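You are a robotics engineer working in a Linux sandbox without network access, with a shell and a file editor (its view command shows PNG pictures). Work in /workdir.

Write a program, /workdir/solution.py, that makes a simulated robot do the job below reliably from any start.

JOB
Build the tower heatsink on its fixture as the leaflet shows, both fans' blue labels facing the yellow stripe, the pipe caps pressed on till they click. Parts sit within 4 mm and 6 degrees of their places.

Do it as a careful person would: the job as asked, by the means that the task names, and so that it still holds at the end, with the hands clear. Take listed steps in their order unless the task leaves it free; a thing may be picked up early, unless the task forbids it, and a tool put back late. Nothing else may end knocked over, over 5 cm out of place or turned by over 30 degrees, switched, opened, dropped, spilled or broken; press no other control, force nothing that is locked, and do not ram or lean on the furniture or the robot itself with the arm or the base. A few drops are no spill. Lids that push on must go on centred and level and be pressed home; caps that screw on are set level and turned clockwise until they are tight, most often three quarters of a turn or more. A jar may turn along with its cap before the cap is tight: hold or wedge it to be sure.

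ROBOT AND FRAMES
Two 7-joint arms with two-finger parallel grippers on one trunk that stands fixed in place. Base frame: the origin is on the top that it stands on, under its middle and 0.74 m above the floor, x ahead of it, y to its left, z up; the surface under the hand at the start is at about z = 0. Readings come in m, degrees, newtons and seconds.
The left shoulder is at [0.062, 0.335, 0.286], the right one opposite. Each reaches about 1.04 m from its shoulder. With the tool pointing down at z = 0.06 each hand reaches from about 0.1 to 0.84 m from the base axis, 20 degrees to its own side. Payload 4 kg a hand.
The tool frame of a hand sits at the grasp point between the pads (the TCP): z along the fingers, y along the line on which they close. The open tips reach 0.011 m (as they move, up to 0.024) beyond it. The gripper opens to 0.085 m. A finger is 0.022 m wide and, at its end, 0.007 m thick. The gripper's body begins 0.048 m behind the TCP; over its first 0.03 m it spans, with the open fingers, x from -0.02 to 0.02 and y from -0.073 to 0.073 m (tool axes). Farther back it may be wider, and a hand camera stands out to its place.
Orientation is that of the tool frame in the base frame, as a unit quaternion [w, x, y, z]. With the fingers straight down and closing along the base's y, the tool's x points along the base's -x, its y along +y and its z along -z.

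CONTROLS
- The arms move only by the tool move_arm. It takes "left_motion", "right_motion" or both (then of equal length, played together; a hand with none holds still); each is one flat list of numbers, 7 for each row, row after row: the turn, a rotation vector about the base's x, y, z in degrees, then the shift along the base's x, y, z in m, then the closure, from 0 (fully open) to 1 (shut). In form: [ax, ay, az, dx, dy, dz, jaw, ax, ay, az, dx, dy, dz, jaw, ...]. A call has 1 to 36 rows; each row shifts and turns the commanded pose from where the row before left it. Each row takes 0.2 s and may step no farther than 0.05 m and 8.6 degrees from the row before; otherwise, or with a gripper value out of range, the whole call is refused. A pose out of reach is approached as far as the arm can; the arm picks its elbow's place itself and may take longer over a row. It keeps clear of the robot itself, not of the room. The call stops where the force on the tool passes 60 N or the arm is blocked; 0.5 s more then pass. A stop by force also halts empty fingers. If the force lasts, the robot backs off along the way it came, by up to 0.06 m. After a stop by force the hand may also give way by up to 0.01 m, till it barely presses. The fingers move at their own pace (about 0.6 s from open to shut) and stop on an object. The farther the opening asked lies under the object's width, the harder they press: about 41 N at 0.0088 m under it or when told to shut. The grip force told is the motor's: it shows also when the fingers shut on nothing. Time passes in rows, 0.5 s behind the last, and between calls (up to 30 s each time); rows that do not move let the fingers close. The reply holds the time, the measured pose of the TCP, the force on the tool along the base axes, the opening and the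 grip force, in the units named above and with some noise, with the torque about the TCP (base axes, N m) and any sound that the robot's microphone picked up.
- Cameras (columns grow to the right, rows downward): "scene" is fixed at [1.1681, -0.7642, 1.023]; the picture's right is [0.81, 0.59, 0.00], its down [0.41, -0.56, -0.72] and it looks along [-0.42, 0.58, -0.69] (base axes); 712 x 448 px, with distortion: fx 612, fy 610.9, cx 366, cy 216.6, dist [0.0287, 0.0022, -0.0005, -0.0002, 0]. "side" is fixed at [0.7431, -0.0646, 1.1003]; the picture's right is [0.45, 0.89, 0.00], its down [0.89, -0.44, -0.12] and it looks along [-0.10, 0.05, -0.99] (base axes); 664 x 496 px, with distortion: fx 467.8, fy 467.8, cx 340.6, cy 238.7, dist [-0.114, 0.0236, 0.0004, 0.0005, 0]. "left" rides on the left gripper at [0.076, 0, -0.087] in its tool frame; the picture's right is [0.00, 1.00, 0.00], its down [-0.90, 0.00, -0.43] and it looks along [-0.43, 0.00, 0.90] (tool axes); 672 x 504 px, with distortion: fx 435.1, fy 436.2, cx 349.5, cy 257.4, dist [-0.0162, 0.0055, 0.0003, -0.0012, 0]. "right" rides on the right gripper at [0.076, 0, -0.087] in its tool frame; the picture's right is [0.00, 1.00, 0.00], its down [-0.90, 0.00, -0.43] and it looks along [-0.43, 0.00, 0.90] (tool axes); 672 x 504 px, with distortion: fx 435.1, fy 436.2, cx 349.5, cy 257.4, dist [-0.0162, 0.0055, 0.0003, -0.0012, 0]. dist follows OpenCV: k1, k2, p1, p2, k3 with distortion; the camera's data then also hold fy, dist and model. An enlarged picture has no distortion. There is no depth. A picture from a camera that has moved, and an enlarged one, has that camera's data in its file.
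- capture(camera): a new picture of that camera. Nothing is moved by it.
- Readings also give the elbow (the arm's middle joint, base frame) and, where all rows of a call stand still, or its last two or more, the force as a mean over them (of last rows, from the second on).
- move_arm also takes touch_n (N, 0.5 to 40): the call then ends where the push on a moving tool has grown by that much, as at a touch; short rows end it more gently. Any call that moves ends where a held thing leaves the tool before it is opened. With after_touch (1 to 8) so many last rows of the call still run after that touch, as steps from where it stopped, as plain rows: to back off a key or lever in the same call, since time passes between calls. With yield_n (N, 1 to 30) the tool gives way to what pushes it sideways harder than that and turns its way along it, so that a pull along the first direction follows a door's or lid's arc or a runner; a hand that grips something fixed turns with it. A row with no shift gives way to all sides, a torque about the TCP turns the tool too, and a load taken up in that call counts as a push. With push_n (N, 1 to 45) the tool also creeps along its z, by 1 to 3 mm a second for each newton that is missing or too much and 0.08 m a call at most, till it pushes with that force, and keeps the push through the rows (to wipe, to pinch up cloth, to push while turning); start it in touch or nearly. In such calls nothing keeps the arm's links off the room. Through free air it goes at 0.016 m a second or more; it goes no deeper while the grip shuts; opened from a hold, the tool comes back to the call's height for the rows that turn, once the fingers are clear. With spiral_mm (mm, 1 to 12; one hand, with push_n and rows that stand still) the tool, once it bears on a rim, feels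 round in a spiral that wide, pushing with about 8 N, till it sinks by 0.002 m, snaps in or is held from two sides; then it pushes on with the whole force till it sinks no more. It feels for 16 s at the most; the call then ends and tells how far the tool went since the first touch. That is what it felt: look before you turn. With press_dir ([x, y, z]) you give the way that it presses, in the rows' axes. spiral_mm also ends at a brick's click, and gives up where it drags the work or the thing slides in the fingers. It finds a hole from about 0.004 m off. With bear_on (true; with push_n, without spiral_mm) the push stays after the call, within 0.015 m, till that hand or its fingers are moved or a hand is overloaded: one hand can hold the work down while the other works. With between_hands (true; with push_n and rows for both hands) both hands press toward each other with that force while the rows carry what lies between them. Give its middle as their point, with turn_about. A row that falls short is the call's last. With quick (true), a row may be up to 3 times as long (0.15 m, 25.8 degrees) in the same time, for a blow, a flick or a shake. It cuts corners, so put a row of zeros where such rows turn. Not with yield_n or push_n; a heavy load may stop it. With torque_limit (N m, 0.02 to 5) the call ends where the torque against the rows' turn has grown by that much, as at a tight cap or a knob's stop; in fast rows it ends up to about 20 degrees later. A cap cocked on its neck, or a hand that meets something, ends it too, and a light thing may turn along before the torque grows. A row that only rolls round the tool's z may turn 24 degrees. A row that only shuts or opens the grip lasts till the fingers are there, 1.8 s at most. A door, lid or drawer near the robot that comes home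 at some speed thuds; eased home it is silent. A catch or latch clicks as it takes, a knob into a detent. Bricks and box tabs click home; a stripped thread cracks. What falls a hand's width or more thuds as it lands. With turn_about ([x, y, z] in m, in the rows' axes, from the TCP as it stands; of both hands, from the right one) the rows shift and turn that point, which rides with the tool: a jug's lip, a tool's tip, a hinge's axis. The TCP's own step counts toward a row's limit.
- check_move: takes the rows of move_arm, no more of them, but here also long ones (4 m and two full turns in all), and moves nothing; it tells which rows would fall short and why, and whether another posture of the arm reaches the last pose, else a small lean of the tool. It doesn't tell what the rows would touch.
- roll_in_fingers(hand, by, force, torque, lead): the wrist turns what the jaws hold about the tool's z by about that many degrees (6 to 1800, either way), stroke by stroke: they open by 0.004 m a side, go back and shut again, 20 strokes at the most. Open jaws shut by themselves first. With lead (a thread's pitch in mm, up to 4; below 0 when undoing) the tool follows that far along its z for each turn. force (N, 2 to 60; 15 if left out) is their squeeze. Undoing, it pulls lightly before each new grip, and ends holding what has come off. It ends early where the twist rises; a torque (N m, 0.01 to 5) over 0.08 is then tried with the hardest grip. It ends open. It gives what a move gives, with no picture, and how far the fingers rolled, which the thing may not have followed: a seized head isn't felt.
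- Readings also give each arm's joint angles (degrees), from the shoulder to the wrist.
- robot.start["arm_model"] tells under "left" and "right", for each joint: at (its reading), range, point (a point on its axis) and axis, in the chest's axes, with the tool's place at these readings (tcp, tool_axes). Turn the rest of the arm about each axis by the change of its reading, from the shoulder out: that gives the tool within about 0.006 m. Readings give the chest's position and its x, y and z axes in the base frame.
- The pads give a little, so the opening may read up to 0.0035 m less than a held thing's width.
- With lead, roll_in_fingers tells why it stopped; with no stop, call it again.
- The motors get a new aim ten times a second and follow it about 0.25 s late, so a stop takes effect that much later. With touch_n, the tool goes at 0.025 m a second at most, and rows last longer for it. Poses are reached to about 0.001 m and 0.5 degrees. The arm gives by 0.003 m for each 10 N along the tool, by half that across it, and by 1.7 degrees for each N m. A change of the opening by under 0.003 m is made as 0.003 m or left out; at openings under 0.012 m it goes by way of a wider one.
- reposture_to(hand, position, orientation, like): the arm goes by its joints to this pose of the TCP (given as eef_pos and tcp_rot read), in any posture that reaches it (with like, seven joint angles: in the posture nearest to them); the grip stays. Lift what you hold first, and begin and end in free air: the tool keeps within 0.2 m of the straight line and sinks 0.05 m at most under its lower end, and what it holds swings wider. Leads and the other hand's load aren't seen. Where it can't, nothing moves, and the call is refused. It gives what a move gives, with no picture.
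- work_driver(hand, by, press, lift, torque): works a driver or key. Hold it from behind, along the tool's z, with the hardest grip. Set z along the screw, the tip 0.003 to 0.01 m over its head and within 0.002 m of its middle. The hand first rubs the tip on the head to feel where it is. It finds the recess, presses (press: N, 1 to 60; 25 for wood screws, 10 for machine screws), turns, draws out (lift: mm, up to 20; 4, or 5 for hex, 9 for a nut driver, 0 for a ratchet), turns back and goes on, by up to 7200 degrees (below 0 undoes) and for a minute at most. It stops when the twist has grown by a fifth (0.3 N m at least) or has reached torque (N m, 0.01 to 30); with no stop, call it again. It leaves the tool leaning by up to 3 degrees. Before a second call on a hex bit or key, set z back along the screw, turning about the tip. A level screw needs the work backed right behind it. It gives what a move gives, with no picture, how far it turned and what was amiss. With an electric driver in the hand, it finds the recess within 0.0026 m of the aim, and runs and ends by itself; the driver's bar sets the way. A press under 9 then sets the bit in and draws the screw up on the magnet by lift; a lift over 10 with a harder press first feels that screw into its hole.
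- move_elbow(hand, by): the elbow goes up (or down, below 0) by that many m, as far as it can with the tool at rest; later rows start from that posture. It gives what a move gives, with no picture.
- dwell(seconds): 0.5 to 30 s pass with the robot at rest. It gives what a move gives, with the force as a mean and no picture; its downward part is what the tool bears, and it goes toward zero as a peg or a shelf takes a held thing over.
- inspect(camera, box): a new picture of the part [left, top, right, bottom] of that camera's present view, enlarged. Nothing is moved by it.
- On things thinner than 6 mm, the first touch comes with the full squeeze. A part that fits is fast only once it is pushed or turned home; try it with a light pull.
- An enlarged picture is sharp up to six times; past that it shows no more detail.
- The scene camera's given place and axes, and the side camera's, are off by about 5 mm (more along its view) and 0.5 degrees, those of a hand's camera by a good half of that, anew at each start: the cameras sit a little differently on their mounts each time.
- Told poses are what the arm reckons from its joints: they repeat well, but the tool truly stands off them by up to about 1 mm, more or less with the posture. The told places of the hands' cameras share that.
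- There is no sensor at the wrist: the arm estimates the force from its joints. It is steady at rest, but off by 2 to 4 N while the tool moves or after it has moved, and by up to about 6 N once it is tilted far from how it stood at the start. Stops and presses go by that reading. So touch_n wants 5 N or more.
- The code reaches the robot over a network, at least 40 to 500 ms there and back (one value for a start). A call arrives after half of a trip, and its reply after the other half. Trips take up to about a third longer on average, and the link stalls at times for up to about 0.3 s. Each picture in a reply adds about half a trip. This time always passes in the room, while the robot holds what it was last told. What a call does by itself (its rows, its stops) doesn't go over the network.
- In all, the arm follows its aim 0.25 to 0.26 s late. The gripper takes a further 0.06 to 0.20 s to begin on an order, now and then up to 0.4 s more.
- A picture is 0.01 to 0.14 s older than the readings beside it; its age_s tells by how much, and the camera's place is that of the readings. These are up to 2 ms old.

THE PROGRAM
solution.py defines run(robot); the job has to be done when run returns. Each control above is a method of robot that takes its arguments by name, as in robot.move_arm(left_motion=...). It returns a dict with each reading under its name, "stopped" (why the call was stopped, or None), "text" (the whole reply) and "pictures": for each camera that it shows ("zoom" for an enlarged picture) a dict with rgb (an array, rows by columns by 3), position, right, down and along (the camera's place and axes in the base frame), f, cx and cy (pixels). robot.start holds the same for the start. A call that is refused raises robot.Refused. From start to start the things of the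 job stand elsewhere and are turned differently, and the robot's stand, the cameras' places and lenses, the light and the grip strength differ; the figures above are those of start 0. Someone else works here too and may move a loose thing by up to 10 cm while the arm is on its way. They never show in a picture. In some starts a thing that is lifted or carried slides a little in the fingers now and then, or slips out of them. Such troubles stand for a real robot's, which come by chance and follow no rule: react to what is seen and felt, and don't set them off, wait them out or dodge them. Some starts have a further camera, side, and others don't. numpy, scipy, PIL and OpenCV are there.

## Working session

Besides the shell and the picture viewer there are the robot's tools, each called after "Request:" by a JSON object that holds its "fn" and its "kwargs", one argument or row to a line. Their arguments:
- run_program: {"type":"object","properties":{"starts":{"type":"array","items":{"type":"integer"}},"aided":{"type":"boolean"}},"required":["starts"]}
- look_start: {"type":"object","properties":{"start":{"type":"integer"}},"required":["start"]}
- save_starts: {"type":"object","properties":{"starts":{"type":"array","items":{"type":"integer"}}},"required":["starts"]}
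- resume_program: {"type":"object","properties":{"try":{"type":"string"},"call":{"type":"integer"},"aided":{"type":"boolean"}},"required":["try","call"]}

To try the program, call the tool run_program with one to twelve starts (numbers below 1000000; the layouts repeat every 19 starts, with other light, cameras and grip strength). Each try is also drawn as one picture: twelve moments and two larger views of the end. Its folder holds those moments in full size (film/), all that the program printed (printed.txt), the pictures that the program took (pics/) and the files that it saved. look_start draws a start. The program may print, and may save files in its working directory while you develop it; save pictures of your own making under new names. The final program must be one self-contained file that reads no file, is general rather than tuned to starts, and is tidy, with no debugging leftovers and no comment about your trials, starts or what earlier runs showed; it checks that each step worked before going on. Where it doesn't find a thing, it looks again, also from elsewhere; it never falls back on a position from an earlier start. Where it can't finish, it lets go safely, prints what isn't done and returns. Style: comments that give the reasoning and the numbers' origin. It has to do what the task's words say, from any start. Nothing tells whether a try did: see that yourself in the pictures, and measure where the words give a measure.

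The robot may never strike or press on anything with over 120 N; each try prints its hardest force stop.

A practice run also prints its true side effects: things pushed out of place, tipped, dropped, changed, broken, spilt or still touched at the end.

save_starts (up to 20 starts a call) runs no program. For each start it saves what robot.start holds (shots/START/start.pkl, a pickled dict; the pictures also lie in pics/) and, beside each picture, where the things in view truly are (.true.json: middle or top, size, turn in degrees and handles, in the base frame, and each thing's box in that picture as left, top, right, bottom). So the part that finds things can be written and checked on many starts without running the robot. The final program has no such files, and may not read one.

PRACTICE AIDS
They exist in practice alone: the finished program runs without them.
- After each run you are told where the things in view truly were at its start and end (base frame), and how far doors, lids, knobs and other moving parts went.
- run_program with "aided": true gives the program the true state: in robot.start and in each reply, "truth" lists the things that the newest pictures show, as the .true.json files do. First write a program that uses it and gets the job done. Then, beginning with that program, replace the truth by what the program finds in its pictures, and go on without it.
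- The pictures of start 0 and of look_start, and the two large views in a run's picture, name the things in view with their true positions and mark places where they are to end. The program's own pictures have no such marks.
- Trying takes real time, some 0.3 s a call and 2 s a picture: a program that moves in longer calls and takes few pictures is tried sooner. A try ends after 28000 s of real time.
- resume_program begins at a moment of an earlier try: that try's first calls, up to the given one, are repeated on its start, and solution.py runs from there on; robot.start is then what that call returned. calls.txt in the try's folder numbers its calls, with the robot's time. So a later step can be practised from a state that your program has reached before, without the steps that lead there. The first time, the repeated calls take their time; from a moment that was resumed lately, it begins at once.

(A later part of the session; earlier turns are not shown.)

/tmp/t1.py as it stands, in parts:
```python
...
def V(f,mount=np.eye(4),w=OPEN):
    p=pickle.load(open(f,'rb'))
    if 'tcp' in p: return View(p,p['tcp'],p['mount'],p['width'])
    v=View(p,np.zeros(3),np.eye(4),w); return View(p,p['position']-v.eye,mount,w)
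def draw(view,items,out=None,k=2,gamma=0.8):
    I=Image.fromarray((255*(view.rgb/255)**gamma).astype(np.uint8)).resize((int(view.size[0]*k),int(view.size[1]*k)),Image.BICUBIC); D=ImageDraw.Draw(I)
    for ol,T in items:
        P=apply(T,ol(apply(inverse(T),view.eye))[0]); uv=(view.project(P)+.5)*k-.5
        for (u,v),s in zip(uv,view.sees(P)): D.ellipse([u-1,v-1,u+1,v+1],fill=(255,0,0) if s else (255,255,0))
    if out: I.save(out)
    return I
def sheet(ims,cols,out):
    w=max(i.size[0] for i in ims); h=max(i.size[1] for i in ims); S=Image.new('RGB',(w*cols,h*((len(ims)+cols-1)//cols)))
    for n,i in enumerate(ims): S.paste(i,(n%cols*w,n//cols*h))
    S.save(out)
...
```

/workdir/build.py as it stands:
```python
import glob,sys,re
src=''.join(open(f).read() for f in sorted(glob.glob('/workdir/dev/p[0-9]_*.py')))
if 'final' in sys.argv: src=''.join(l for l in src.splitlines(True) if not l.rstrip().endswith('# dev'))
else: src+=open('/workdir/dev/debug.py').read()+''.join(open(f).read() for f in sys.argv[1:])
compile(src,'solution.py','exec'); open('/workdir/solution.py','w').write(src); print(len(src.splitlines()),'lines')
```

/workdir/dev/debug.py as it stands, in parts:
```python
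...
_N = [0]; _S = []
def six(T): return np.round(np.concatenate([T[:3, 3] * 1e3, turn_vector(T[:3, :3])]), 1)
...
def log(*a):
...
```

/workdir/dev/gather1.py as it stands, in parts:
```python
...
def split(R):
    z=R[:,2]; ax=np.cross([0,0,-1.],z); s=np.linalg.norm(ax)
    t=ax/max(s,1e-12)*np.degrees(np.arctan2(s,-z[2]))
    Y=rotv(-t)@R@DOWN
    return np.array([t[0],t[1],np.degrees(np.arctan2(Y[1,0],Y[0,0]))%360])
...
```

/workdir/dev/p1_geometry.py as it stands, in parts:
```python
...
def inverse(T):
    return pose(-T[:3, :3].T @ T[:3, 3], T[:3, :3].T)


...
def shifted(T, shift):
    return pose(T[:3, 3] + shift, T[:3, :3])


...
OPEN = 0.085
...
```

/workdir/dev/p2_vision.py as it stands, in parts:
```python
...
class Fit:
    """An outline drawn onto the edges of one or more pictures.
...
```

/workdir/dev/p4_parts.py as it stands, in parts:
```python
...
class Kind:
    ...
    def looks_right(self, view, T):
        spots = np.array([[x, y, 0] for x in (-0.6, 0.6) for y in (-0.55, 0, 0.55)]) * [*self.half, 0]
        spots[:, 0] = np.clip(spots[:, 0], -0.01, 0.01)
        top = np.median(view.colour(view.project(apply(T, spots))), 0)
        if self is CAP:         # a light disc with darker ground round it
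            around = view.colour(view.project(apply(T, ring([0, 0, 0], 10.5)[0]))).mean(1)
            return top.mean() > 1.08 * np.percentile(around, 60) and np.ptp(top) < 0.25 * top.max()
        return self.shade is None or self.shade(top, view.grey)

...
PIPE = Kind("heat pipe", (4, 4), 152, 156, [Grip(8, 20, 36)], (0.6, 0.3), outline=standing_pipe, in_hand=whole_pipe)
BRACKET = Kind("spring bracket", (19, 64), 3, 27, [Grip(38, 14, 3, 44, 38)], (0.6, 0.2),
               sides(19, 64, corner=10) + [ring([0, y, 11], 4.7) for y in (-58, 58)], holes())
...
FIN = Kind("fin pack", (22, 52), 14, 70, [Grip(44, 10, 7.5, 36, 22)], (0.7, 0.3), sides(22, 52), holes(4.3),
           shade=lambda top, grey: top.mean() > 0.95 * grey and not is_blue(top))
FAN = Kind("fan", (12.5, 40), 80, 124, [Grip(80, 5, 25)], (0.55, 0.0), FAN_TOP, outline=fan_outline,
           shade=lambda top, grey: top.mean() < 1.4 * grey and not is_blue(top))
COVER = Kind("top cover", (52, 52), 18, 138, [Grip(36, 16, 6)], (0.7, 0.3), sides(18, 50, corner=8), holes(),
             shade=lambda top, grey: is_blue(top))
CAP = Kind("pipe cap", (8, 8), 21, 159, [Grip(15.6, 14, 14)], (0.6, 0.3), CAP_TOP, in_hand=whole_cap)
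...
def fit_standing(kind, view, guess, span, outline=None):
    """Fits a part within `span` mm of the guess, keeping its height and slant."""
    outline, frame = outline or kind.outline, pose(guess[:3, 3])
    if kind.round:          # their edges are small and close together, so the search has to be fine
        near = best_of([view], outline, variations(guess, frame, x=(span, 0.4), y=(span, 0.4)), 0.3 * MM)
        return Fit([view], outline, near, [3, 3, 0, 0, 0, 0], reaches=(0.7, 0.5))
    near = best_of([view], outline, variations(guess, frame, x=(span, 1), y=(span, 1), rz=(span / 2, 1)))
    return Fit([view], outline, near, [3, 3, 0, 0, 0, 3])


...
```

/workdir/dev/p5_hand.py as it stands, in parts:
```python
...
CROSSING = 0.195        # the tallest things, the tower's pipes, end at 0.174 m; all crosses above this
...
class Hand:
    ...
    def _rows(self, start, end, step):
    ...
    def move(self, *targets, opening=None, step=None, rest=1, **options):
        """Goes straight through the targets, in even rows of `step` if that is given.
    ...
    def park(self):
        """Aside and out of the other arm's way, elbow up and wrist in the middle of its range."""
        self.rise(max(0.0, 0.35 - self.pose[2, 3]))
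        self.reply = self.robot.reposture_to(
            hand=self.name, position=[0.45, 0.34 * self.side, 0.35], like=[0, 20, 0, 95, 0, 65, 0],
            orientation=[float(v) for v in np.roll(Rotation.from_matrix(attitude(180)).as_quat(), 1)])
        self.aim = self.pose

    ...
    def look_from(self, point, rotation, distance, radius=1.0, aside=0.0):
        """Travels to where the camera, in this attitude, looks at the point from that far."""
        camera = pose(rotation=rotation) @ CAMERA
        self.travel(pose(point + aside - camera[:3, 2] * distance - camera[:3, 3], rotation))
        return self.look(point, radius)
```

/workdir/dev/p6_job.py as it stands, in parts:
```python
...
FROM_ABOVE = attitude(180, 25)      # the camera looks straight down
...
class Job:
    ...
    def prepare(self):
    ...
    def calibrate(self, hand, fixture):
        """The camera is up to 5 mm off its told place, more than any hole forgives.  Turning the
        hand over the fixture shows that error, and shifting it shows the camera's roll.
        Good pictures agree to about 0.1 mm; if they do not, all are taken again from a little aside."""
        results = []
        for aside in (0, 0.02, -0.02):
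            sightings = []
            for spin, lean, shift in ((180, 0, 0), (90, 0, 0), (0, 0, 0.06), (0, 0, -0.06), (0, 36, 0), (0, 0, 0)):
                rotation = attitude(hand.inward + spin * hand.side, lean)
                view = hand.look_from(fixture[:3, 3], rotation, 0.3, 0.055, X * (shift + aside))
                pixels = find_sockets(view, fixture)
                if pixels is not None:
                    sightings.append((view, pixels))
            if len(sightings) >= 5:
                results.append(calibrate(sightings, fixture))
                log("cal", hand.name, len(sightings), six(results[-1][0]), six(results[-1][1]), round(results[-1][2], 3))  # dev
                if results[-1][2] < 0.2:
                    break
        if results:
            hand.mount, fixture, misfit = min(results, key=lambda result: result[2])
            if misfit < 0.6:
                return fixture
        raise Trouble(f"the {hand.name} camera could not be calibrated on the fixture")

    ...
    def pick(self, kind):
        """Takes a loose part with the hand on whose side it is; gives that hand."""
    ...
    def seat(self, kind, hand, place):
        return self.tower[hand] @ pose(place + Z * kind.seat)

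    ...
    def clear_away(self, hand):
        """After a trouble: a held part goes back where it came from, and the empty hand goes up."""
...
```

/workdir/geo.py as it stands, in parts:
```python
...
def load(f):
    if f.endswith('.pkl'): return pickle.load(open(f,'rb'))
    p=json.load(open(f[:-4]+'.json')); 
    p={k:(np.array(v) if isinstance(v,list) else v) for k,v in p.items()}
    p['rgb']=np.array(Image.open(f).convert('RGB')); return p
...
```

```bash
cd /workdir && for s in 1 2 5 7 13 14; do echo start $s; grep -h "^survey pipe cap" runs/015_start$s/log.txt | head -7 | cut -c17-; done; grep -hE "^(on cap|press)" runs/015_start1/log.txt runs/015_start7/log.txt | head -70; grep -h "^survey" runs/015_start{1,2,7}/log.txt | grep -v "pipe cap" | cut -c8- | awk '{print}' | head -80
```

```text
start 1
[ 586.1 -379.9   27.     0.     0.     0. ] q 1.00/1.00
[486.6 -69.9  27.    0.    0.    0. ] q 0.75/0.80
[483.3 -21.3  27.    0.    0.    0. ] q 0.65/0.60
[515.  -69.6  27.    0.    0.    0. ] q 0.68/0.50
[ 586.4 -460.8   27.     0.     0.     0. ] q 0.60/0.60
[ 586.7 -339.6   27.     0.     0.     0. ] q 0.62/0.50
[518.3 -20.4  27.    0.    0.    0. ] q 0.65/0.40
start 2
[ 586.  -459.9   27.     0.     0.     0. ] q 1.00/1.00
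[ 585.9 -380.    27.     0.     0.     0. ] q 1.00/1.00
[ 586.4 -419.7   27.     0.     0.     0. ] q 1.00/1.00
[ 585.6 -340.    27.     0.     0.     0. ] q 1.00/1.00
[473.2 -90.8  27.    0.    0.    0. ] q 0.47/0.40
[ 511.4 -331.    27.     0.     0.     0. ] q 0.47/0.40
[527.5 -89.9  27.    0.    0.    0. ] q 0.45/0.40
start 5
[ 585.  -459.7   27.     0.     0.     0. ] q 1.00/1.00
[ 585.  -339.5   27.     0.     0.     0. ] q 1.00/1.00
[ 584.9 -420.2   27.     0.     0.     0. ] q 1.00/1.00
[ 585.2 -380.1   27.     0.     0.     0. ] q 1.00/1.00
[474.8 -88.5  27.    0.    0.    0. ] q 0.62/0.50
[500.4 -94.   27.    0.    0.    0. ] q 0.53/0.40
[ 499.6 -221.8   27.     0.     0.     0. ] q 0.52/0.40
start 7
[ 635.9 -329.3   27.     0.     0.     0. ] q 0.85/1.00
[ 635.1 -408.5   27.     0.     0.     0. ] q 0.80/0.90
[ 635.2 -369.8   27.     0.     0.     0. ] q 0.75/0.70
[551.5 -42.8  27.    0.    0.    0. ] q 0.62/0.60
[ 636.  -289.2   27.     0.     0.     0. ] q 0.68/0.40
[577.7 -39.9  27.    0.    0.    0. ] q 0.60/0.60
[524.1 -38.6  27.    0.    0.    0. ] q 0.53/0.60
start 13
[ 585.6 -459.1   27.     0.     0.     0. ] q 0.85/1.00
[ 586.2 -419.1   27.     0.     0.     0. ] q 0.82/0.80
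[ 585.9 -379.1   27.     0.     0.     0. ] q 0.82/0.70
[ 586.1 -340.    27.     0.     0.     0. ] q 0.72/0.80
[481.4 -17.8  27.    0.    0.    0. ] q 0.62/0.60
[514.9 -66.5  27.    0.    0.    0. ] q 0.55/0.50
[516.3 -17.1  27.    0.    0.    0. ] q 0.55/0.40
start 14
[ 585.2 -330.6   27.     0.     0.     0. ] q 1.00/1.00
[ 585.1 -290.9   27.     0.     0.     0. ] q 1.00/1.00
[ 585.8 -370.5   27.     0.     0.     0. ] q 1.00/1.00
[ 585.4 -411.1   27.     0.     0.     0. ] q 0.80/0.70
[500.5 -19.9  27.    0.    0.    0. ] q 0.65/0.60
[527.4 -40.5  27.    0.    0.    0. ] q 0.53/0.50
[ 511.4 -420.3   27.     0.     0.     0. ] q 0.45/0.40
on cap 1.2 0
press 1.0 [-0.4  1.1  5.1] [0. 0. 0.] 0
press 0.7 [-0.8 -0.6  9.6] [-0.1  0.  -0. ] 0
press -0.4 [-1.   0.4 11.8] [ 0.1  0.1 -0. ] 1
press -0.5 [ 0.2  0.2 15.5] [ 0.5  0.1 -0. ] 1
on cap 1.3 0
press 1.1 [-0.6  1.3  4.7] [0. 0. 0.] 0
press 0.9 [-0.3  0.7  9.9] [-0.2 -0.1 -0. ] 0
press 0.5 [-0.1 -1.1 14.5] [ 0.4  0.1 -0. ] 0
press 0.4 [-0.4 -1.  16.1] [ 0.9  0.1 -0. ] 0
press -0.7 [ 1.1 -1.5 19.2] [ 0.8  0.1 -0. ] 1
on cap 1.4 0
press 1.1 [ 0.1 -0.1  4.1] [0. 0. 0.] 0
press 0.9 [-1.2  0.9  9.3] [ 0.5  0.4 -0. ] 0
press 0.8 [-0.9  1.1 13.7] [ 0.3  0.2 -0. ] 0
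press -0.4 [ 2.1  1.5 17.8] [ 0.9  0.7 -0. ] 1
on cap 1.2 0
press 0.9 [-0.6 -0.4  6.2] [0. 0. 0.] 0
press 0.7 [-0.4  0.7 10.2] [ 0.3  0.1 -0. ] 0
press 0.5 [-0.4  0.  16.5] [ 0.4  0.4 -0. ] 0
press -0.3 [-1.8  1.  18.1] [ 0.8  0.6 -0. ] 1
on cap 0.9 0
press 0.6 [ 0.3 -0.2  4.5] [0. 0. 0.] 0
press 0.4 [-0.5 -1.4  8.1] [-0.2 -0.4 -0. ] 0
press 0.3 [-1.1 -1.2 11.8] [-0.2  0.4 -0. ] 0
press -0.0 [-0.2 -1.2 16.2] [ 0.9  0.4 -0. ] 0
press -0.1 [ 0.5 -1.6 18.5] [ 0.4  0.3 -0. ] 0
press -0.9 [-0.2 -1.8 22.4] [ 0.4  0.4 -0. ] 1
on cap 0.4 0
press 0.2 [-1.2 -1.   4. ] [0. 0. 0.] 0
press -0.0 [-1.2 -1.8  8. ] [-0.2  0.  -0. ] 0
press 0.2 [-0.1 -1.3 13.2] [ 0.5  0.1 -0. ] 0
press -0.0 [-0.4 -0.5 17. ] [ 0.1  0.5 -0. ] 0
press -0.2 [ 0.1  0.2 20.2] [ 0.5  0.2 -0. ] 0
press -1.0 [-0.5 -0.7 21.8] [ 0.5  0.3 -0. ] 1
on cap 0.9 0
press 0.5 [-0.7 -0.7  4.3] [0. 0. 0.] 0
press 0.3 [ 0.3 -1.6  8.6] [ 0.1 -0.9 -0. ] 0
press 0.3 [ 1.1 -1.4 12.5] [ 0.6  0.  -0. ] 0
press -1.0 [ 0.9 -0.5 14.6] [ 0.1  0.8 -0. ] 1
press -1.1 [ 0.  -0.7 19.6] [ 0.5  0.3 -0. ] 1
on cap 0.6 0
press 0.5 [-1.  -0.6  4.3] [0. 0. 0.] 0
press 0.4 [ 0.  -0.7  9.2] [-0.1 -0.7 -0. ] 0
press 0.1 [-1.1 -0.8 14.4] [-0.1 -0.1 -0. ] 0
press -1.0 [-1.2  0.5 17. ] [ 0.6  0.7 -0. ] 1
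base block [ 586.  -244.6   30.     0.     0.     1.1] q 0.66/0.58
base block [ 510.8 -226.2   30.     0.     0.     0. ] q 0.64/0.20
base block [ 511.1 -269.8   30.     0.     0.     1.5] q 0.56/0.13
heat pipe [ 521.  -379.3  158.     0.     0.     0. ] q 1.00/1.00
heat pipe [ 520.7 -339.7  158.     0.     0.     0. ] q 1.00/1.00
heat pipe [ 521.  -419.2  158.     0.     0.     0. ] q 0.94/1.00
heat pipe [ 521.2 -459.6  158.     0.     0.     0. ] q 0.90/0.82
spring bracket [ 511.  -245.6   17.     0.     0.     0.1] q 0.89/0.50
spring bracket [ 410.1 -401.3   17.     0.     0.     0.7] q 0.52/0.21
spring bracket [ 511.1 -289.5   17.     0.     0.     0.1] q 0.40/0.00
fan cradle [ 396.3 -240.6   33.     0.     0.     0. ] q 0.95/0.96
fin pack [529.2 169.8  20.    0.    0.    2.4] q 1.00/1.00
fin pack [381.2 163.5  20.    0.    0.    2.3] q 0.99/1.00
fin pack [400.6 324.   20.    0.    0.    2.1] q 0.99/1.00
fin pack [455.1 166.4  20.    0.    0.    2.2] q 0.95/1.00
fin pack [603.1 172.3  20.    0.    0.    2.4] q 0.94/0.76
fan [500.5 328.5  86.    0.    0.    2.7] q 1.00/1.00
fan [585.4 332.   86.    0.    0.    2.3] q 0.69/0.16
fan [494.   22.3  86.    0.    0.   89.8] q 0.40/0.20
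fan [610.7 333.7  86.    0.    0.    2.6] q 0.42/0.00
top cover [ 411.3 -400.5   24.     0.     0.     0.2] q 1.00/1.00
base block [ 585.5 -244.8   30.     0.     0.     0.4] q 1.00/1.00
base block [ 509.8 -226.    30.     0.     0.     0.9] q 0.56/0.13
base block [ 510.1 -269.3   30.     0.     0.     1. ] q 0.58/0.00
heat pipe [ 520.6 -379.3  158.     0.     0.     0. ] q 1.00/1.00
heat pipe [ 520.5 -339.7  158.     0.     0.     0. ] q 1.00/1.00
heat pipe [ 520.7 -419.3  158.     0.     0.     0. ] q 0.93/0.92
heat pipe [ 520.8 -459.6  158.     0.     0.     0. ] q 0.81/0.82
spring bracket [ 510.8 -245.    17.     0.     0.     0.2] q 0.90/0.62
spring bracket [ 409.2 -423.3   17.     0.     0.    -1.3] q 0.53/0.22
spring bracket [ 510.6 -200.9   17.     0.     0.     0.3] q 0.54/0.00
spring bracket [ 409.8 -379.2   17.     0.     0.    -1.2] q 0.43/0.00
spring bracket [ 510.9 -288.9   17.     0.     0.    -0.1] q 0.39/0.00
spring bracket [ 510.7 -245.4   17.     0.     0.    -0.2] q 0.93/0.75
spring bracket [ 510.9 -201.4   17.     0.     0.    -0.2] q 0.57/0.21
spring bracket [ 409.6 -401.    17.     0.     0.     0.1] q 0.51/0.00
spring bracket [ 510.6 -289.4   17.     0.     0.    -0.1] q 0.41/0.00
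fan cradle [ 395.6 -240.1   33.     0.     0.     0.1] q 0.90/0.96
fan cradle [ 445.4 -284.9   33.     0.     0.   176.8] q 0.89/0.83
fin pack [385.2 299.7  20.    0.    0.    0. ] q 1.00/1.00
fin pack [359.9 139.9  20.    0.    0.    0.2] q 0.99/1.00
fin pack [507.4 140.3  20.    0.    0.    0. ] q 0.96/1.00
fin pack [582.  140.2  20.    0.    0.   -0.5] q 0.85/0.75
fin pack [433.3 140.1  20.    0.    0.   -0.1] q 0.84/0.71
fan [485.5 300.6  86.    0.    0.    0.2] q 0.93/0.87
fan [570.3 300.8  86.    0.    0.   -0.2] q 0.65/0.28
fan [562.9  20.7  86.    0.    0.    2.6] q 0.38/0.00
top cover [ 410.9 -400.2   24.     0.     0.     0.2] q 1.00/1.00
base block [ 635.2 -194.8   30.     0.     0.    -0.4] q 0.58/0.06
base block [ 560.8 -196.9   30.     0.     0.    -0.9] q 0.59/0.00
heat pipe [ 570.3 -329.2  158.     0.     0.     0. ] q 1.00/1.00
heat pipe [ 570.3 -409.1  158.     0.     0.     0. ] q 0.98/1.00
heat pipe [ 570.3 -369.   158.     0.     0.     0. ] q 0.95/1.00
heat pipe [550.7  -7.6 158.    0.    0.    0. ] q 1.00/1.00
heat pipe [550.5 -33.1 158.    0.    0.    0. ] q 0.77/0.91
heat pipe [ 570.6 -288.9  158.     0.     0.     0. ] q 0.90/0.86
heat pipe [546.9  24.1 158.    0.    0.    0. ] q 0.84/0.73
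spring bracket [ 560.7 -194.    17.     0.     0.    -0. ] q 0.88/0.75
spring bracket [ 458.9 -372.    17.     0.     0.    -1. ] q 0.57/0.25
spring bracket [ 459.1 -327.7   17.     0.     0.    -1. ] q 0.43/0.00
fan cradle [ 445.8 -189.2   33.     0.     0.    -0.1] q 0.94/0.96
fan cradle [ 497.4 -348.9   33.     0.     0.     0.1] q 0.41/0.00
fin pack [407.  205.9  20.    0.    0.   -0.8] q 0.99/1.00
fin pack [435.6 365.2  20.    0.    0.   -0.8] q 0.99/1.00
fin pack [555.4 203.3  20.    0.    0.   -0.9] q 0.89/1.00
fin pack [629.5 202.3  20.    0.    0.   -1.1] q 0.88/0.61
fin pack [481.2 204.4  20.    0.    0.   -1. ] q 0.88/0.59
fan [535.7 363.8  86.    0.    0.   -0.6] q 0.95/0.93
fan [620.7 362.7  86.    0.    0.   -1. ] q 0.74/0.38
fan [614.1  54.7  86.    0.    0.    1.1] q 0.38/0.00
top cover [ 460.4 -349.1   24.     0.     0.    -0.2] q 1.00/1.00
```

```bash
cd /workdir && ls; ls runs | tail -12; ls runs/015_start16 | head -30; ls shots 2>/dev/null | head -3; python3 - <<'EOF'
import json,glob
f=sorted(glob.glob('/workdir/shots/*/pics/*side.true.json')+glob.glob('/workdir/shots/*/*side.true.json'))[0]
d=json.load(open(f)); 
for t in (d if isinstance(d,list) else d.get('things',d)): print(t)
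EOF
cat dev/core0.py | head -20
```

```text
build.py
dev
geo.py
lib0.py
mont.py
old
pics
runs
shots
solution.py
start0
014_start5
014_start6
014_start7
014_start9
015_start1
015_start13
015_start14
015_start16
015_start2
015_start5
015_start6
015_start7
calls.txt
film
film.png
log.txt
o015_close.jpg
o016_close.jpg
o017_held.jpg
o018_seated.jpg
o020_close.jpg
o021_close.jpg
o022_held.jpg
o023_seated.jpg
o024_close.jpg
o025_close.jpg
o026_seated.jpg
o027_seated.jpg
o028_seated.jpg
o030_close.jpg
o031_close.jpg
o032_seated.jpg
o033_seated.jpg
o034_seated.jpg
o036_close.jpg
o037_close.jpg
o038_held.jpg
o039_seated.jpg
pics
printed.txt
solution.py
state.pkl
0
1
10
{'name': 'base block', 'centre': [0.635, -0.195, 0.018], 'size': [0.084, 0.038, 0.024], 'yaw': 90.0, 'tilt': 0, 'foot_top_z': [0.006, 0.03], 'box': [248, 261, 289, 292]}
{'name': 'spring bracket', 'centre': [0.56, -0.195, 0.021], 'size': [0.128, 0.038, 0.014], 'yaw': 90.0, 'tilt': 0, 'foot_top_z': [0.014, 0.028], 'box': [228, 230, 283, 266]}
{'name': 'fan cradle', 'centre': [0.445, -0.19, 0.021], 'size': [0.104, 0.104, 0.03], 'yaw': 90.0, 'tilt': 0, 'foot_top_z': [0.006, 0.036], 'box': [209, 174, 266, 231]}
{'name': 'tower fan', 'centre': [0.634, 0.378, 0.046], 'size': [0.08, 0.025, 0.08], 'yaw': 91.0, 'tilt': 0, 'foot_top_z': [0.006, 0.086], 'box': [469, 150, 512, 183]}
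{'name': 'tower fan', 'centre': [0.549, 0.377, 0.046], 'size': [0.08, 0.025, 0.08], 'yaw': 91.0, 'tilt': 0, 'foot_top_z': [0.006, 0.086], 'box': [451, 118, 493, 152]}
{'name': 'fin pack', 'centre': [0.648, 0.219, 0.013], 'size': [0.104, 0.044, 0.014], 'yaw': 91.0, 'tilt': 0, 'foot_top_z': [0.006, 0.02], 'box': [406, 186, 454, 222]}
{'name': 'fin pack', 'centre': [0.574, 0.217, 0.013], 'size': [0.104, 0.044, 0.014], 'yaw': 91.0, 'tilt': 0, 'foot_top_z': [0.006, 0.02], 'box': [391, 158, 438, 195]}
{'name': 'fin pack', 'centre': [0.5, 0.216, 0.013], 'size': [0.104, 0.044, 0.014], 'yaw': 91.0, 'tilt': 0, 'foot_top_z': [0.006, 0.02], 'box': [377, 132, 424, 168]}
{'name': 'fin pack', 'centre': [0.426, 0.215, 0.013], 'size': [0.104, 0.044, 0.014], 'yaw': 91.0, 'tilt': 0, 'foot_top_z': [0.006, 0.02], 'box': [362, 106, 409, 142]}
{'name': 'fin pack', 'centre': [0.449, 0.375, 0.013], 'size': [0.104, 0.044, 0.014], 'yaw': 91.0, 'tilt': 0, 'foot_top_z': [0.006, 0.02], 'box': [425, 88, 471, 123]}
{'name': 'top cover', 'centre': [0.46, -0.35, 0.015], 'size': [0.104, 0.104, 0.018], 'yaw': 90.0, 'tilt': 0, 'foot_top_z': [0.006, 0.024], 'box': [152, 211, 208, 268]}
{'name': 'short heat pipe', 'centre': [0.57, -0.41, 0.082], 'size': [0.008, 0.008, 0.152], 'yaw': 90.0, 'tilt': 0, 'foot_top_z': [0.006, 0.158], 'box': [151, 290, 175, 294]}
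{'name': 'short heat pipe', 'centre': [0.57, -0.37, 0.082], 'size': [0.008, 0.008, 0.152], 'yaw': 90.0, 'tilt': 0, 'foot_top_z': [0.006, 0.158], 'box': [168, 281, 190, 286]}
{'name': 'short heat pipe', 'centre': [0.57, -0.33, 0.082], 'size': [0.008, 0.008, 0.152], 'yaw': 90.0, 'tilt': 0, 'foot_top_z': [0.006, 0.158], 'box': [186, 273, 206, 279]}
{'name': 'short heat pipe', 'centre': [0.57, -0.29, 0.082], 'size': [0.008, 0.008, 0.152], 'yaw': 90.0, 'tilt': 0, 'foot_top_z': [0.006, 0.158], 'box': [202, 264, 221, 272]}
{'name': 'pipe cap', 'centre': [0.635, -0.41, 0.017], 'size': [0.016, 0.016, 0.021], 'yaw': 90.0, 'tilt': 0, 'foot_top_z': [0.006, 0.027], 'box': [182, 314, 191, 321]}
import numpy as np, pickle
from scipy.spatial.transform import Rotation as Rot
from PIL import Image
DOWN = np.diag([-1.0, 1.0, -1.0])
def rotv(v): return Rot.from_rotvec(v, degrees=True).as_matrix()
def rotvec(R): return Rot.from_matrix(R).as_rotvec(degrees=True)
def rz(a): return rotv([0,0,a])
def attitude(yaw, lean=0.0):
    """fingers down, camera turned by yaw; lean tips the fingers toward the camera side"""
    return rz(yaw) @ DOWN @ rotv([0, lean, 0])
def split(R):
    z=R[:,2]; ax=np.cross([0,0,-1.],z); s=np.linalg.norm(ax)
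    t=ax/max(s,1e-12)*np.degrees(np.arctan2(s,-z[2]))
    Y=rotv(-t)@R@DOWN
    return np.array([t[0],t[1],np.degrees(np.arctan2(Y[1,0],Y[0,0]))%360])
def join(a): return rotv([a[0],a[1],0])@rz(a[2])@DOWN
class Hand:
    def __init__(s,robot,name):
        s.r=robot; s.n=name; s.o=robot.start; s.jaw=0.; s.sync()
    @property
```

```bash
cd /workdir && cp -r dev old/dev_015 && python3 - <<'EOF'
import re
p='/workdir/dev/p4_parts.py'; s=open(p).read()
s=s.replace("""            return top.mean() > 1.08 * np.percentile(around, 60) and np.ptp(top) < 0.25 * top.max()
""","""            return top.mean() > 1.08 * np.percentile(around, 60)
""")
s=s.replace('''    """Fits a part within `span` mm of the guess, keeping its height and slant."""''','''    """Fits a part within `span` mm of the guess, at about its height and slant."""''')
s=s.replace("return Fit([view], outline, near, [3, 3, 0, 0, 0, 3])","return Fit([view], outline, near, [3, 3, 1.5, 0.3, 0.3, 3])")
open(p,'w').write(s)
p='/workdir/dev/p6_job.py'; s=open(p).read()
s=s.replace("if results[-1][2] < 0.2:","if results[-1][2] < 0.3:").replace("if misfit < 0.6:","if misfit < 1:")
open(p,'w').write(s)
EOF
cat > dev/drops.py <<'EOF'

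def drop(job, hand, place, share):
    load, kind = hand.load, hand.load.kind
    target = shifted(job.seat(kind, hand, place), Z * 0.1) @ inverse(load.held)
    level = CROSSING + load.hang
    here = hand.pose
    a, b = shifted(here, Z * (level - here[2, 3])), shifted(target, Z * (level - target[2, 3]))
    rows = hand._rows(here, a, None) + hand._rows(a, b, None)
    k = int(share * len(rows))
    rows = rows[:k + 4][:36]
    jaw = 1 - min(OPEN, load.grip.width + 0.012) / OPEN
    motion = [float(v) for i, row in enumerate(rows) for v in (*row, 1.0 if i < k else jaw)]
    hand.reply = hand.robot.move_arm(**{f"{hand.name}_motion": motion})
    hand.load = None; hand.aim = hand.pose
    log("DROP", kind.name, round(share, 2), "from", six(load.origin)[:3], "at", six(hand.pose)[:3], hand.reply["text"].partition("heard:")[2][:20])
    hand.move(shifted(hand.pose, Z * 0.05), opening=OPEN, rest=8)
def truth(job, hand):
    r = hand.robot.capture(camera=hand.name)
    return r.get("truth", [])
def run(robot):
    job = Job(robot); job.prepare()
    rng = np.random.default_rng(int(abs(robot.start["left_eef_pos"][0]) * 1e4))
    for kinds in ((PIPE, PIPE, CAP, CAP, CAP, CAP, BRACKET, COVER), (FAN, FAN, FIN, FIN)):
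        for kind in kinds:
            try:
                hand = job.pick(kind)
                drop(job, hand, np.zeros(3), rng.uniform(0.05, 0.85))
            except Trouble as t:
                log("TROUBLE", t); job.clear_away(job.active)
        hand = job.active
        for ahead, aside in ((0, 0.29), (0.05, 0.1)):
            point = job.tower[hand][:3, 3] * [1, 1, 0] + [ahead, aside * hand.side, 0]
            hand.look_from(point, FROM_ABOVE, 0.45)
            log("SURVEY", _N[0], [(t["name"], t["centre"], t["yaw"], t["tilt"]) for t in truth(job, hand)])
    job.active.park()
EOF
python3 build.py dev/drops.py
```

```text
1276 lines
```

Request:
{"fn": "run_program", "kwargs": {
  "starts": [2,6,13,7],
  "aided": true
}}

```text
start 2: the program ran to its end; ended at 545 s after 206 calls; force stops 0; side effects: none; picture: runs/016_start2/film.png
truly, at the start (base frame, m): base block middle [0.585, -0.245, 0.018], turned 90.0 degrees; spring bracket middle [0.51, -0.245, 0.021], turned 90.0 degrees; fan cradle middle [0.395, -0.24, 0.021], turned 90.0 degrees; tower fan middle [0.57, 0.3, 0.046], turned 90.0 degrees; tower fan middle [0.485, 0.3, 0.046], turned 90.0 degrees; fin pack middle [0.581, 0.14, 0.013], turned 90.0 degrees; fin pack middle [0.507, 0.14, 0.013], turned 90.0 degrees; fin pack middle [0.433, 0.14, 0.013], turned 90.0 degrees; fin pack middle [0.359, 0.14, 0.013], turned 90.0 degrees; fin pack middle [0.385, 0.3, 0.013], turned 90.0 degrees; top cover middle [0.41, -0.4, 0.015], turned 90.0 degrees; short heat pipe middle [0.52, -0.46, 0.082], turned 90.0 degrees; short heat pipe middle [0.52, -0.42, 0.082], turned 90.0 degrees; short heat pipe middle [0.52, -0.38, 0.082], turned 90.0 degrees; short heat pipe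 middle [0.52, -0.34, 0.082], turned 90.0 degrees; pipe cap middle [0.585, -0.46, 0.017], turned 90.0 degrees
truly, at the end (base frame, m): base block middle [0.585, -0.245, 0.018], turned 90.0 degrees; spring bracket middle [0.51, -0.244, 0.021], turned 90.0 degrees; fan cradle middle [0.395, -0.24, 0.021], turned 90.0 degrees; tower fan middle [0.527, 0.187, 0.06], turned 88.0 degrees; tower fan middle [0.527, 0.337, 0.046], turned -72.0 degrees; fin pack middle [0.581, 0.14, 0.013], turned 90.0 degrees; fin pack middle [0.507, 0.14, 0.013], turned 90.0 degrees; fin pack middle [0.433, 0.14, 0.013], turned 90.0 degrees; fin pack middle [0.37, 0.16, 0.021], turned -133.0 degrees; fin pack middle [0.498, 0.03, 0.031], turned 80.0 degrees; top cover middle [0.493, -0.056, 0.028], turned 96.0 degrees; short heat pipe middle [0.517, -0.46, 0.082], turned 99.0 degrees; short heat pipe middle [0.518, -0.421, 0.082], turned 90.0 degrees; short heat pipe middle [0.518, -0.377, 0.082], turned 92.0 degrees; short heat pipe middle [0.528, -0.158, 0.022], turned -11.0 degrees; pipe cap middle [0.538, -0.241, 0.017], turned 91.0 degrees

start 6: the program ran to its end; ended at 536 s after 237 calls; force stops 0; side effects: none; picture: runs/016_start6/film.png
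truly, at the start (base frame, m): base block middle [0.585, -0.195, 0.018], turned 90.0 degrees; spring bracket middle [0.51, -0.195, 0.021], turned 90.0 degrees; fan cradle middle [0.395, -0.19, 0.021], turned 90.0 degrees; tower fan middle [0.57, 0.35, 0.046], turned 90.0 degrees; tower fan middle [0.485, 0.35, 0.046], turned 90.0 degrees; fin pack middle [0.581, 0.19, 0.013], turned 90.0 degrees; fin pack middle [0.507, 0.19, 0.013], turned 90.0 degrees; fin pack middle [0.433, 0.19, 0.013], turned 90.0 degrees; fin pack middle [0.359, 0.19, 0.013], turned 90.0 degrees; fin pack middle [0.385, 0.35, 0.013], turned 90.0 degrees; top cover middle [0.41, -0.35, 0.015], turned 90.0 degrees; short heat pipe middle [0.52, -0.41, 0.082], turned 90.0 degrees; short heat pipe middle [0.52, -0.37, 0.082], turned 90.0 degrees; short heat pipe middle [0.52, -0.33, 0.082], turned 90.0 degrees; short heat pipe middle [0.52, -0.29, 0.082], turned 90.0 degrees; pipe cap middle [0.585, -0.41, 0.017], turned 90.0 degrees
truly, at the end (base frame, m): base block middle [0.582, -0.199, 0.018], turned 89.0 degrees; spring bracket middle [0.507, -0.197, 0.021], turned 89.0 degrees; fan cradle middle [0.392, -0.19, 0.021], turned 89.0 degrees; tower fan middle [0.499, 0.374, 0.029], turned 111.0 degrees; tower fan middle [0.498, 0.095, 0.056], turned 90.0 degrees; fin pack middle [0.581, 0.19, 0.013], turned 90.0 degrees; fin pack middle [0.507, 0.19, 0.013], turned 90.0 degrees; fin pack middle [0.433, 0.19, 0.013], turned 90.0 degrees; fin pack middle [0.41, 0.042, 0.016], turned 90.0 degrees; fin pack middle [0.378, 0.376, 0.013], turned 55.0 degrees; top cover middle [0.405, -0.351, 0.015], turned 89.0 degrees; short heat pipe middle [0.511, -0.411, 0.082], turned 95.0 degrees;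 short heat pipe middle [0.512, -0.375, 0.082], turned 89.0 degrees; short heat pipe middle [0.451, -0.249, 0.01], turned -165.0 degrees; short heat pipe middle [0.552, -0.223, 0.033], turned 152.0 degrees; pipe cap middle [0.559, -0.392, 0.017], turned 74.0 degrees

start 13: the program ran to its end; ended at 540 s after 212 calls; force stops 0; side effects: tw pipe3 on the floor; picture: runs/016_start13/film.png
truly, at the start (base frame, m): base block middle [0.585, -0.245, 0.018], turned 90.0 degrees; spring bracket middle [0.51, -0.245, 0.021], turned 90.0 degrees; fan cradle middle [0.395, -0.24, 0.021], turned 90.0 degrees; tower fan middle [0.57, 0.3, 0.046], turned 90.0 degrees; tower fan middle [0.485, 0.3, 0.046], turned 90.0 degrees; fin pack middle [0.581, 0.14, 0.013], turned 90.0 degrees; fin pack middle [0.507, 0.14, 0.013], turned 90.0 degrees; fin pack middle [0.433, 0.14, 0.013], turned 90.0 degrees; fin pack middle [0.359, 0.14, 0.013], turned 90.0 degrees; fin pack middle [0.385, 0.3, 0.013], turned 90.0 degrees; top cover middle [0.41, -0.4, 0.015], turned 90.0 degrees; short heat pipe middle [0.52, -0.46, 0.082], turned 90.0 degrees; short heat pipe middle [0.52, -0.42, 0.082], turned 90.0 degrees; short heat pipe middle [0.52, -0.38, 0.082], turned 90.0 degrees; short heat pipe middle [0.52, -0.34, 0.082], turned 90.0 degrees; pipe cap middle [0.585, -0.46, 0.017], turned 90.0 degrees
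truly, at the end (base frame, m): base block middle [0.585, -0.245, 0.018], turned 90.0 degrees; spring bracket middle [0.449, -0.235, 0.033], turned 151.0 degrees; fan cradle middle [0.399, -0.241, 0.026], turned 92.0 degrees; tower fan middle [0.626, 0.272, 0.022], turned 51.0 degrees; tower fan middle [0.498, -0.188, 0.05], turned 81.0 degrees; fin pack middle [0.581, 0.14, 0.013], turned 90.0 degrees; fin pack middle [0.507, 0.142, 0.013], turned 89.0 degrees; fin pack middle [0.443, 0.111, 0.013], turned 107.0 degrees; fin pack middle [0.328, 0.088, 0.013], turned 96.0 degrees; fin pack middle [0.396, 0.272, 0.013], turned 92.0 degrees; top cover middle [0.413, -0.395, 0.015], turned 90.0 degrees; short heat pipe middle [0.518, -0.461, 0.082], turned 88.0 degrees; short heat pipe middle [0.517, -0.423, 0.082], turned 79.0 degrees; short heat pipe middle [0.918, -0.203, -0.736], turned -109.0 degrees; short heat pipe middle [0.612, -0.322, 0.01], turned 92.0 degrees; pipe cap middle [0.559, -0.338, 0.014], turned 5.0 degrees

start 7: the program ran to its end; ended at 941 s after 339 calls; force stops 0; side effects: tw cap2 on the floor; picture: runs/016_start7/film.png
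truly, at the start (base frame, m): base block middle [0.635, -0.195, 0.018], turned 90.0 degrees; spring bracket middle [0.56, -0.195, 0.021], turned 90.0 degrees; fan cradle middle [0.445, -0.19, 0.021], turned 90.0 degrees; tower fan middle [0.62, 0.362, 0.046], turned 89.0 degrees; tower fan middle [0.535, 0.363, 0.046], turned 89.0 degrees; fin pack middle [0.629, 0.202, 0.013], turned 89.0 degrees; fin pack middle [0.555, 0.203, 0.013], turned 89.0 degrees; fin pack middle [0.481, 0.204, 0.013], turned 89.0 degrees; fin pack middle [0.407, 0.205, 0.013], turned 89.0 degrees; fin pack middle [0.435, 0.365, 0.013], turned 89.0 degrees; top cover middle [0.46, -0.35, 0.015], turned 90.0 degrees; short heat pipe middle [0.57, -0.41, 0.082], turned 90.0 degrees; short heat pipe middle [0.57, -0.37, 0.082], turned 90.0 degrees; short heat pipe middle [0.57, -0.33, 0.082], turned 90.0 degrees; short heat pipe middle [0.57, -0.29, 0.082], turned 90.0 degrees; pipe cap middle [0.635, -0.41, 0.017], turned 90.0 degrees
truly, at the end (base frame, m): base block middle [0.635, -0.195, 0.018], turned 90.0 degrees; spring bracket middle [0.56, -0.195, 0.021], turned 90.0 degrees; fan cradle middle [0.445, -0.19, 0.021], turned 90.0 degrees; tower fan middle [0.432, 0.078, 0.033], turned -81.0 degrees; tower fan middle [0.438, 0.175, 0.033], turned 52.0 degrees; fin pack middle [0.628, 0.202, 0.013], turned 90.0 degrees; fin pack middle [0.578, 0.118, 0.026], turned 20.0 degrees; fin pack middle [0.475, 0.204, 0.013], turned 85.0 degrees; fin pack middle [0.407, 0.205, 0.013], turned 89.0 degrees; fin pack middle [0.416, 0.36, 0.013], turned 136.0 degrees; top cover middle [0.459, -0.348, 0.015], turned 91.0 degrees; short heat pipe middle [0.568, -0.411, 0.082], turned 90.0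 degrees; short heat pipe middle [0.559, -0.173, 0.031], turned 4.0 degrees; short heat pipe middle [0.568, -0.15, 0.021], turned -6.0 degrees; short heat pipe middle [0.568, -0.292, 0.082], turned 90.0 degrees; pipe cap middle [0.599, -0.236, 0.017], turned 91.0 degrees
```

```bash
cd /workdir && grep -hE "^(DROP|TROUBLE)" runs/016_start*/log.txt | cut -c1-170; grep -o "^SURVEY [0-9]*" runs/016_start*/log.txt; cat > /tmp/t12.py <<'EOF'
exec(open('/tmp/t1.py').read())
import re
for j in (0,2):
    ims=[]
    for d in sorted(glob.glob('runs/016_start*')):
        ks=[int(l.split()[1]) for l in open(d+'/log.txt') if l.startswith('SURVEY')]
        ims.append(draw(V(f'{d}/v{ks[j]:03d}.pkl'),[],k=1.4,gamma=1))
    sheet(ims,2,f'/tmp/m{j}.png')
EOF
python3 /tmp/t12.py
```

```text
DROP heat pipe 0.5 from [ 519.8 -379.9  158. ] at [ 509.7 -215.5  334.4]  thud
DROP heat pipe 0.31 from [ 519.9 -340.   158. ] at [ 515.4 -287.4  336.1]  thud, thud
DROP pipe cap 0.53 from [ 584.5 -460.3   27. ] at [ 529.6 -195.3  228. ]  thud
DROP pipe cap 0.52 from [ 584.4 -420.2   27. ] at [ 533.2 -195.4  226.7]  thud
DROP pipe cap 0.61 from [ 584.5 -380.2   27. ] at [ 519.3 -125.2  226.4]  thud
DROP pipe cap 0.54 from [ 584.3 -340.4   27. ] at [ 525.9 -138.1  228. ]  thud
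DROP spring bracket 0.41 from [ 510.2 -244.9   17.5] at [ 506.6 -159.3  256.5]  thud, thud
DROP top cover 0.35 from [ 409.3 -400.5   24.4] at [ 429.4 -320.8  231. ]  thud
DROP fan 0.66 from [484.5 300.5  85.2] at [498.9  -2.6 261.7]  thud
DROP fan 0.11 from [569.4 300.2  85.5] at [569.2 300.5 263.2] 
DROP fin pack 0.52 from [384.5 300.3  19.9] at [441.8 169.3 247.5] 
DROP fin pack 0.6 from [358.7 140.7  20.1] at [463.6  44.7 247.4]  thud
DROP heat pipe 0.11 from [ 520.  -379.4  158. ] at [ 519.2 -379.9  324. ] 
DROP heat pipe 0.57 from [ 519.9 -339.4  158. ] at [ 506.2 -137.9  335.2]  thud
DROP pipe cap 0.26 from [ 584.8 -379.7   27. ] at [ 579.5 -357.7  228.3]  thud
DROP pipe cap 0.19 from [ 584.7 -419.7   27. ] at [ 583.7 -414.9  226.9]  thud
DROP pipe cap 0.65 from [ 584.8 -459.6   27. ] at [ 515.  -122.5  227.1]  thud
DROP pipe cap 0.1 from [ 584.7 -339.7   27. ] at [ 583.4 -340.   214.2] 
TROUBLE the spring bracket slipped out of the fingers
DROP top cover 0.8 from [ 409.4 -400.    23.6] at [500.1 -49.5 229.8]  thud
DROP fan 0.52 from [484.5 300.6  85.9] at [493.4 106.2 262.2]  thud
DROP fan 0.72 from [569.8 301.2  85.7] at [504.3 -27.9 262. ]  thud
DROP fin pack 0.82 from [385.  300.6  20.5] at [499.4  -6.1 247.4] 
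DROP fin pack 0.66 from [359.2 140.7  20.5] at [481.8  20.7 248.6]  thud
DROP heat pipe 0.44 from [ 520.5 -329.1  158. ] at [ 513.1 -206.4  335.1]  thud
DROP heat pipe 0.16 from [ 520.4 -289.1  158. ] at [ 519.4 -288.6  335.1] 
TROUBLE the pipe cap was no longer where it had been seen
DROP pipe cap 0.56 from [ 579.9 -373.4   27. ] at [ 522.8 -108.   226.1]  thud
DROP pipe cap 0.09 from [ 580.9 -293.8   27. ] at [ 580.7 -294.   214.5] 
DROP pipe cap 0.84 from [ 580.2 -333.2   27. ] at [500.9   0.9 225.9]  thud
TROUBLE the spring bracket was no longer where it had been seen
DROP top cover 0.17 from [ 405.6 -350.    24.1] at [ 407.1 -344.1  230.1]  thud
DROP fan 0.68 from [484.6 350.1  85.9] at [499.   22.3 262.9]  thud
DROP fan 0.19 from [569.8 350.2  85.9] at [568.1 343.6 262.3]  thud
DROP fin pack 0.28 from [385.  350.1  20.4] at [391.7 375.3 247.1]  thud
DROP fin pack 0.79 from [359.  190.   20.4] at [499.7  43.8 246.8] 
DROP heat pipe 0.52 from [ 570.2 -329.8  158. ] at [ 557.6 -124.7  335.4]  thud
DROP heat pipe 0.51 from [ 570.  -369.6  158. ] at [ 557.9 -146.   335.6]  thud
DROP pipe cap 0.66 from [ 635.4 -370.    27. ] at [560.2 -42.8 226.1]  thud, thud
DROP pipe cap 0.6 from [ 635.2 -410.1   27. ] at [ 572.  -106.   226.2]  thud
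DROP pipe cap 0.05 from [ 635.2 -330.2   27. ] at [ 635.  -330.5  184.2] 
DROP pipe cap 0.13 from [ 635.1 -289.9   27. ] at [ 634.9 -289.2  227. ] 
TROUBLE no loose spring bracket was found
DROP top cover 0.24 from [ 460.1 -350.    23.9] at [ 465.7 -327.1  231.2]  thud
DROP fan 0.58 from [535.  363.7  85.3] at [547.4  83.1 262.8]  thud
DROP fan 0.55 from [619.8 362.3  85.6] at [577.6 141.9 262.2]  thud
DROP fin pack 0.27 from [435.  365.5  20.3] at [442.  389.9 247.1]  thud
DROP fin pack 0.62 from [554.2 203.8  20.5] at [551.   76.3 246.7]  thud
runs/016_start13/log.txt:SURVEY 35
runs/016_start13/log.txt:SURVEY 36
runs/016_start13/log.txt:SURVEY 47
runs/016_start13/log.txt:SURVEY 48
runs/016_start2/log.txt:SURVEY 34
runs/016_start2/log.txt:SURVEY 35
runs/016_start2/log.txt:SURVEY 46
runs/016_start2/log.txt:SURVEY 47
runs/016_start6/log.txt:SURVEY 50
runs/016_start6/log.txt:SURVEY 51
runs/016_start6/log.txt:SURVEY 62
runs/016_start6/log.txt:SURVEY 63
runs/016_start7/log.txt:SURVEY 85
runs/016_start7/log.txt:SURVEY 86
runs/016_start7/log.txt:SURVEY 97
runs/016_start7/log.txt:SURVEY 98
```

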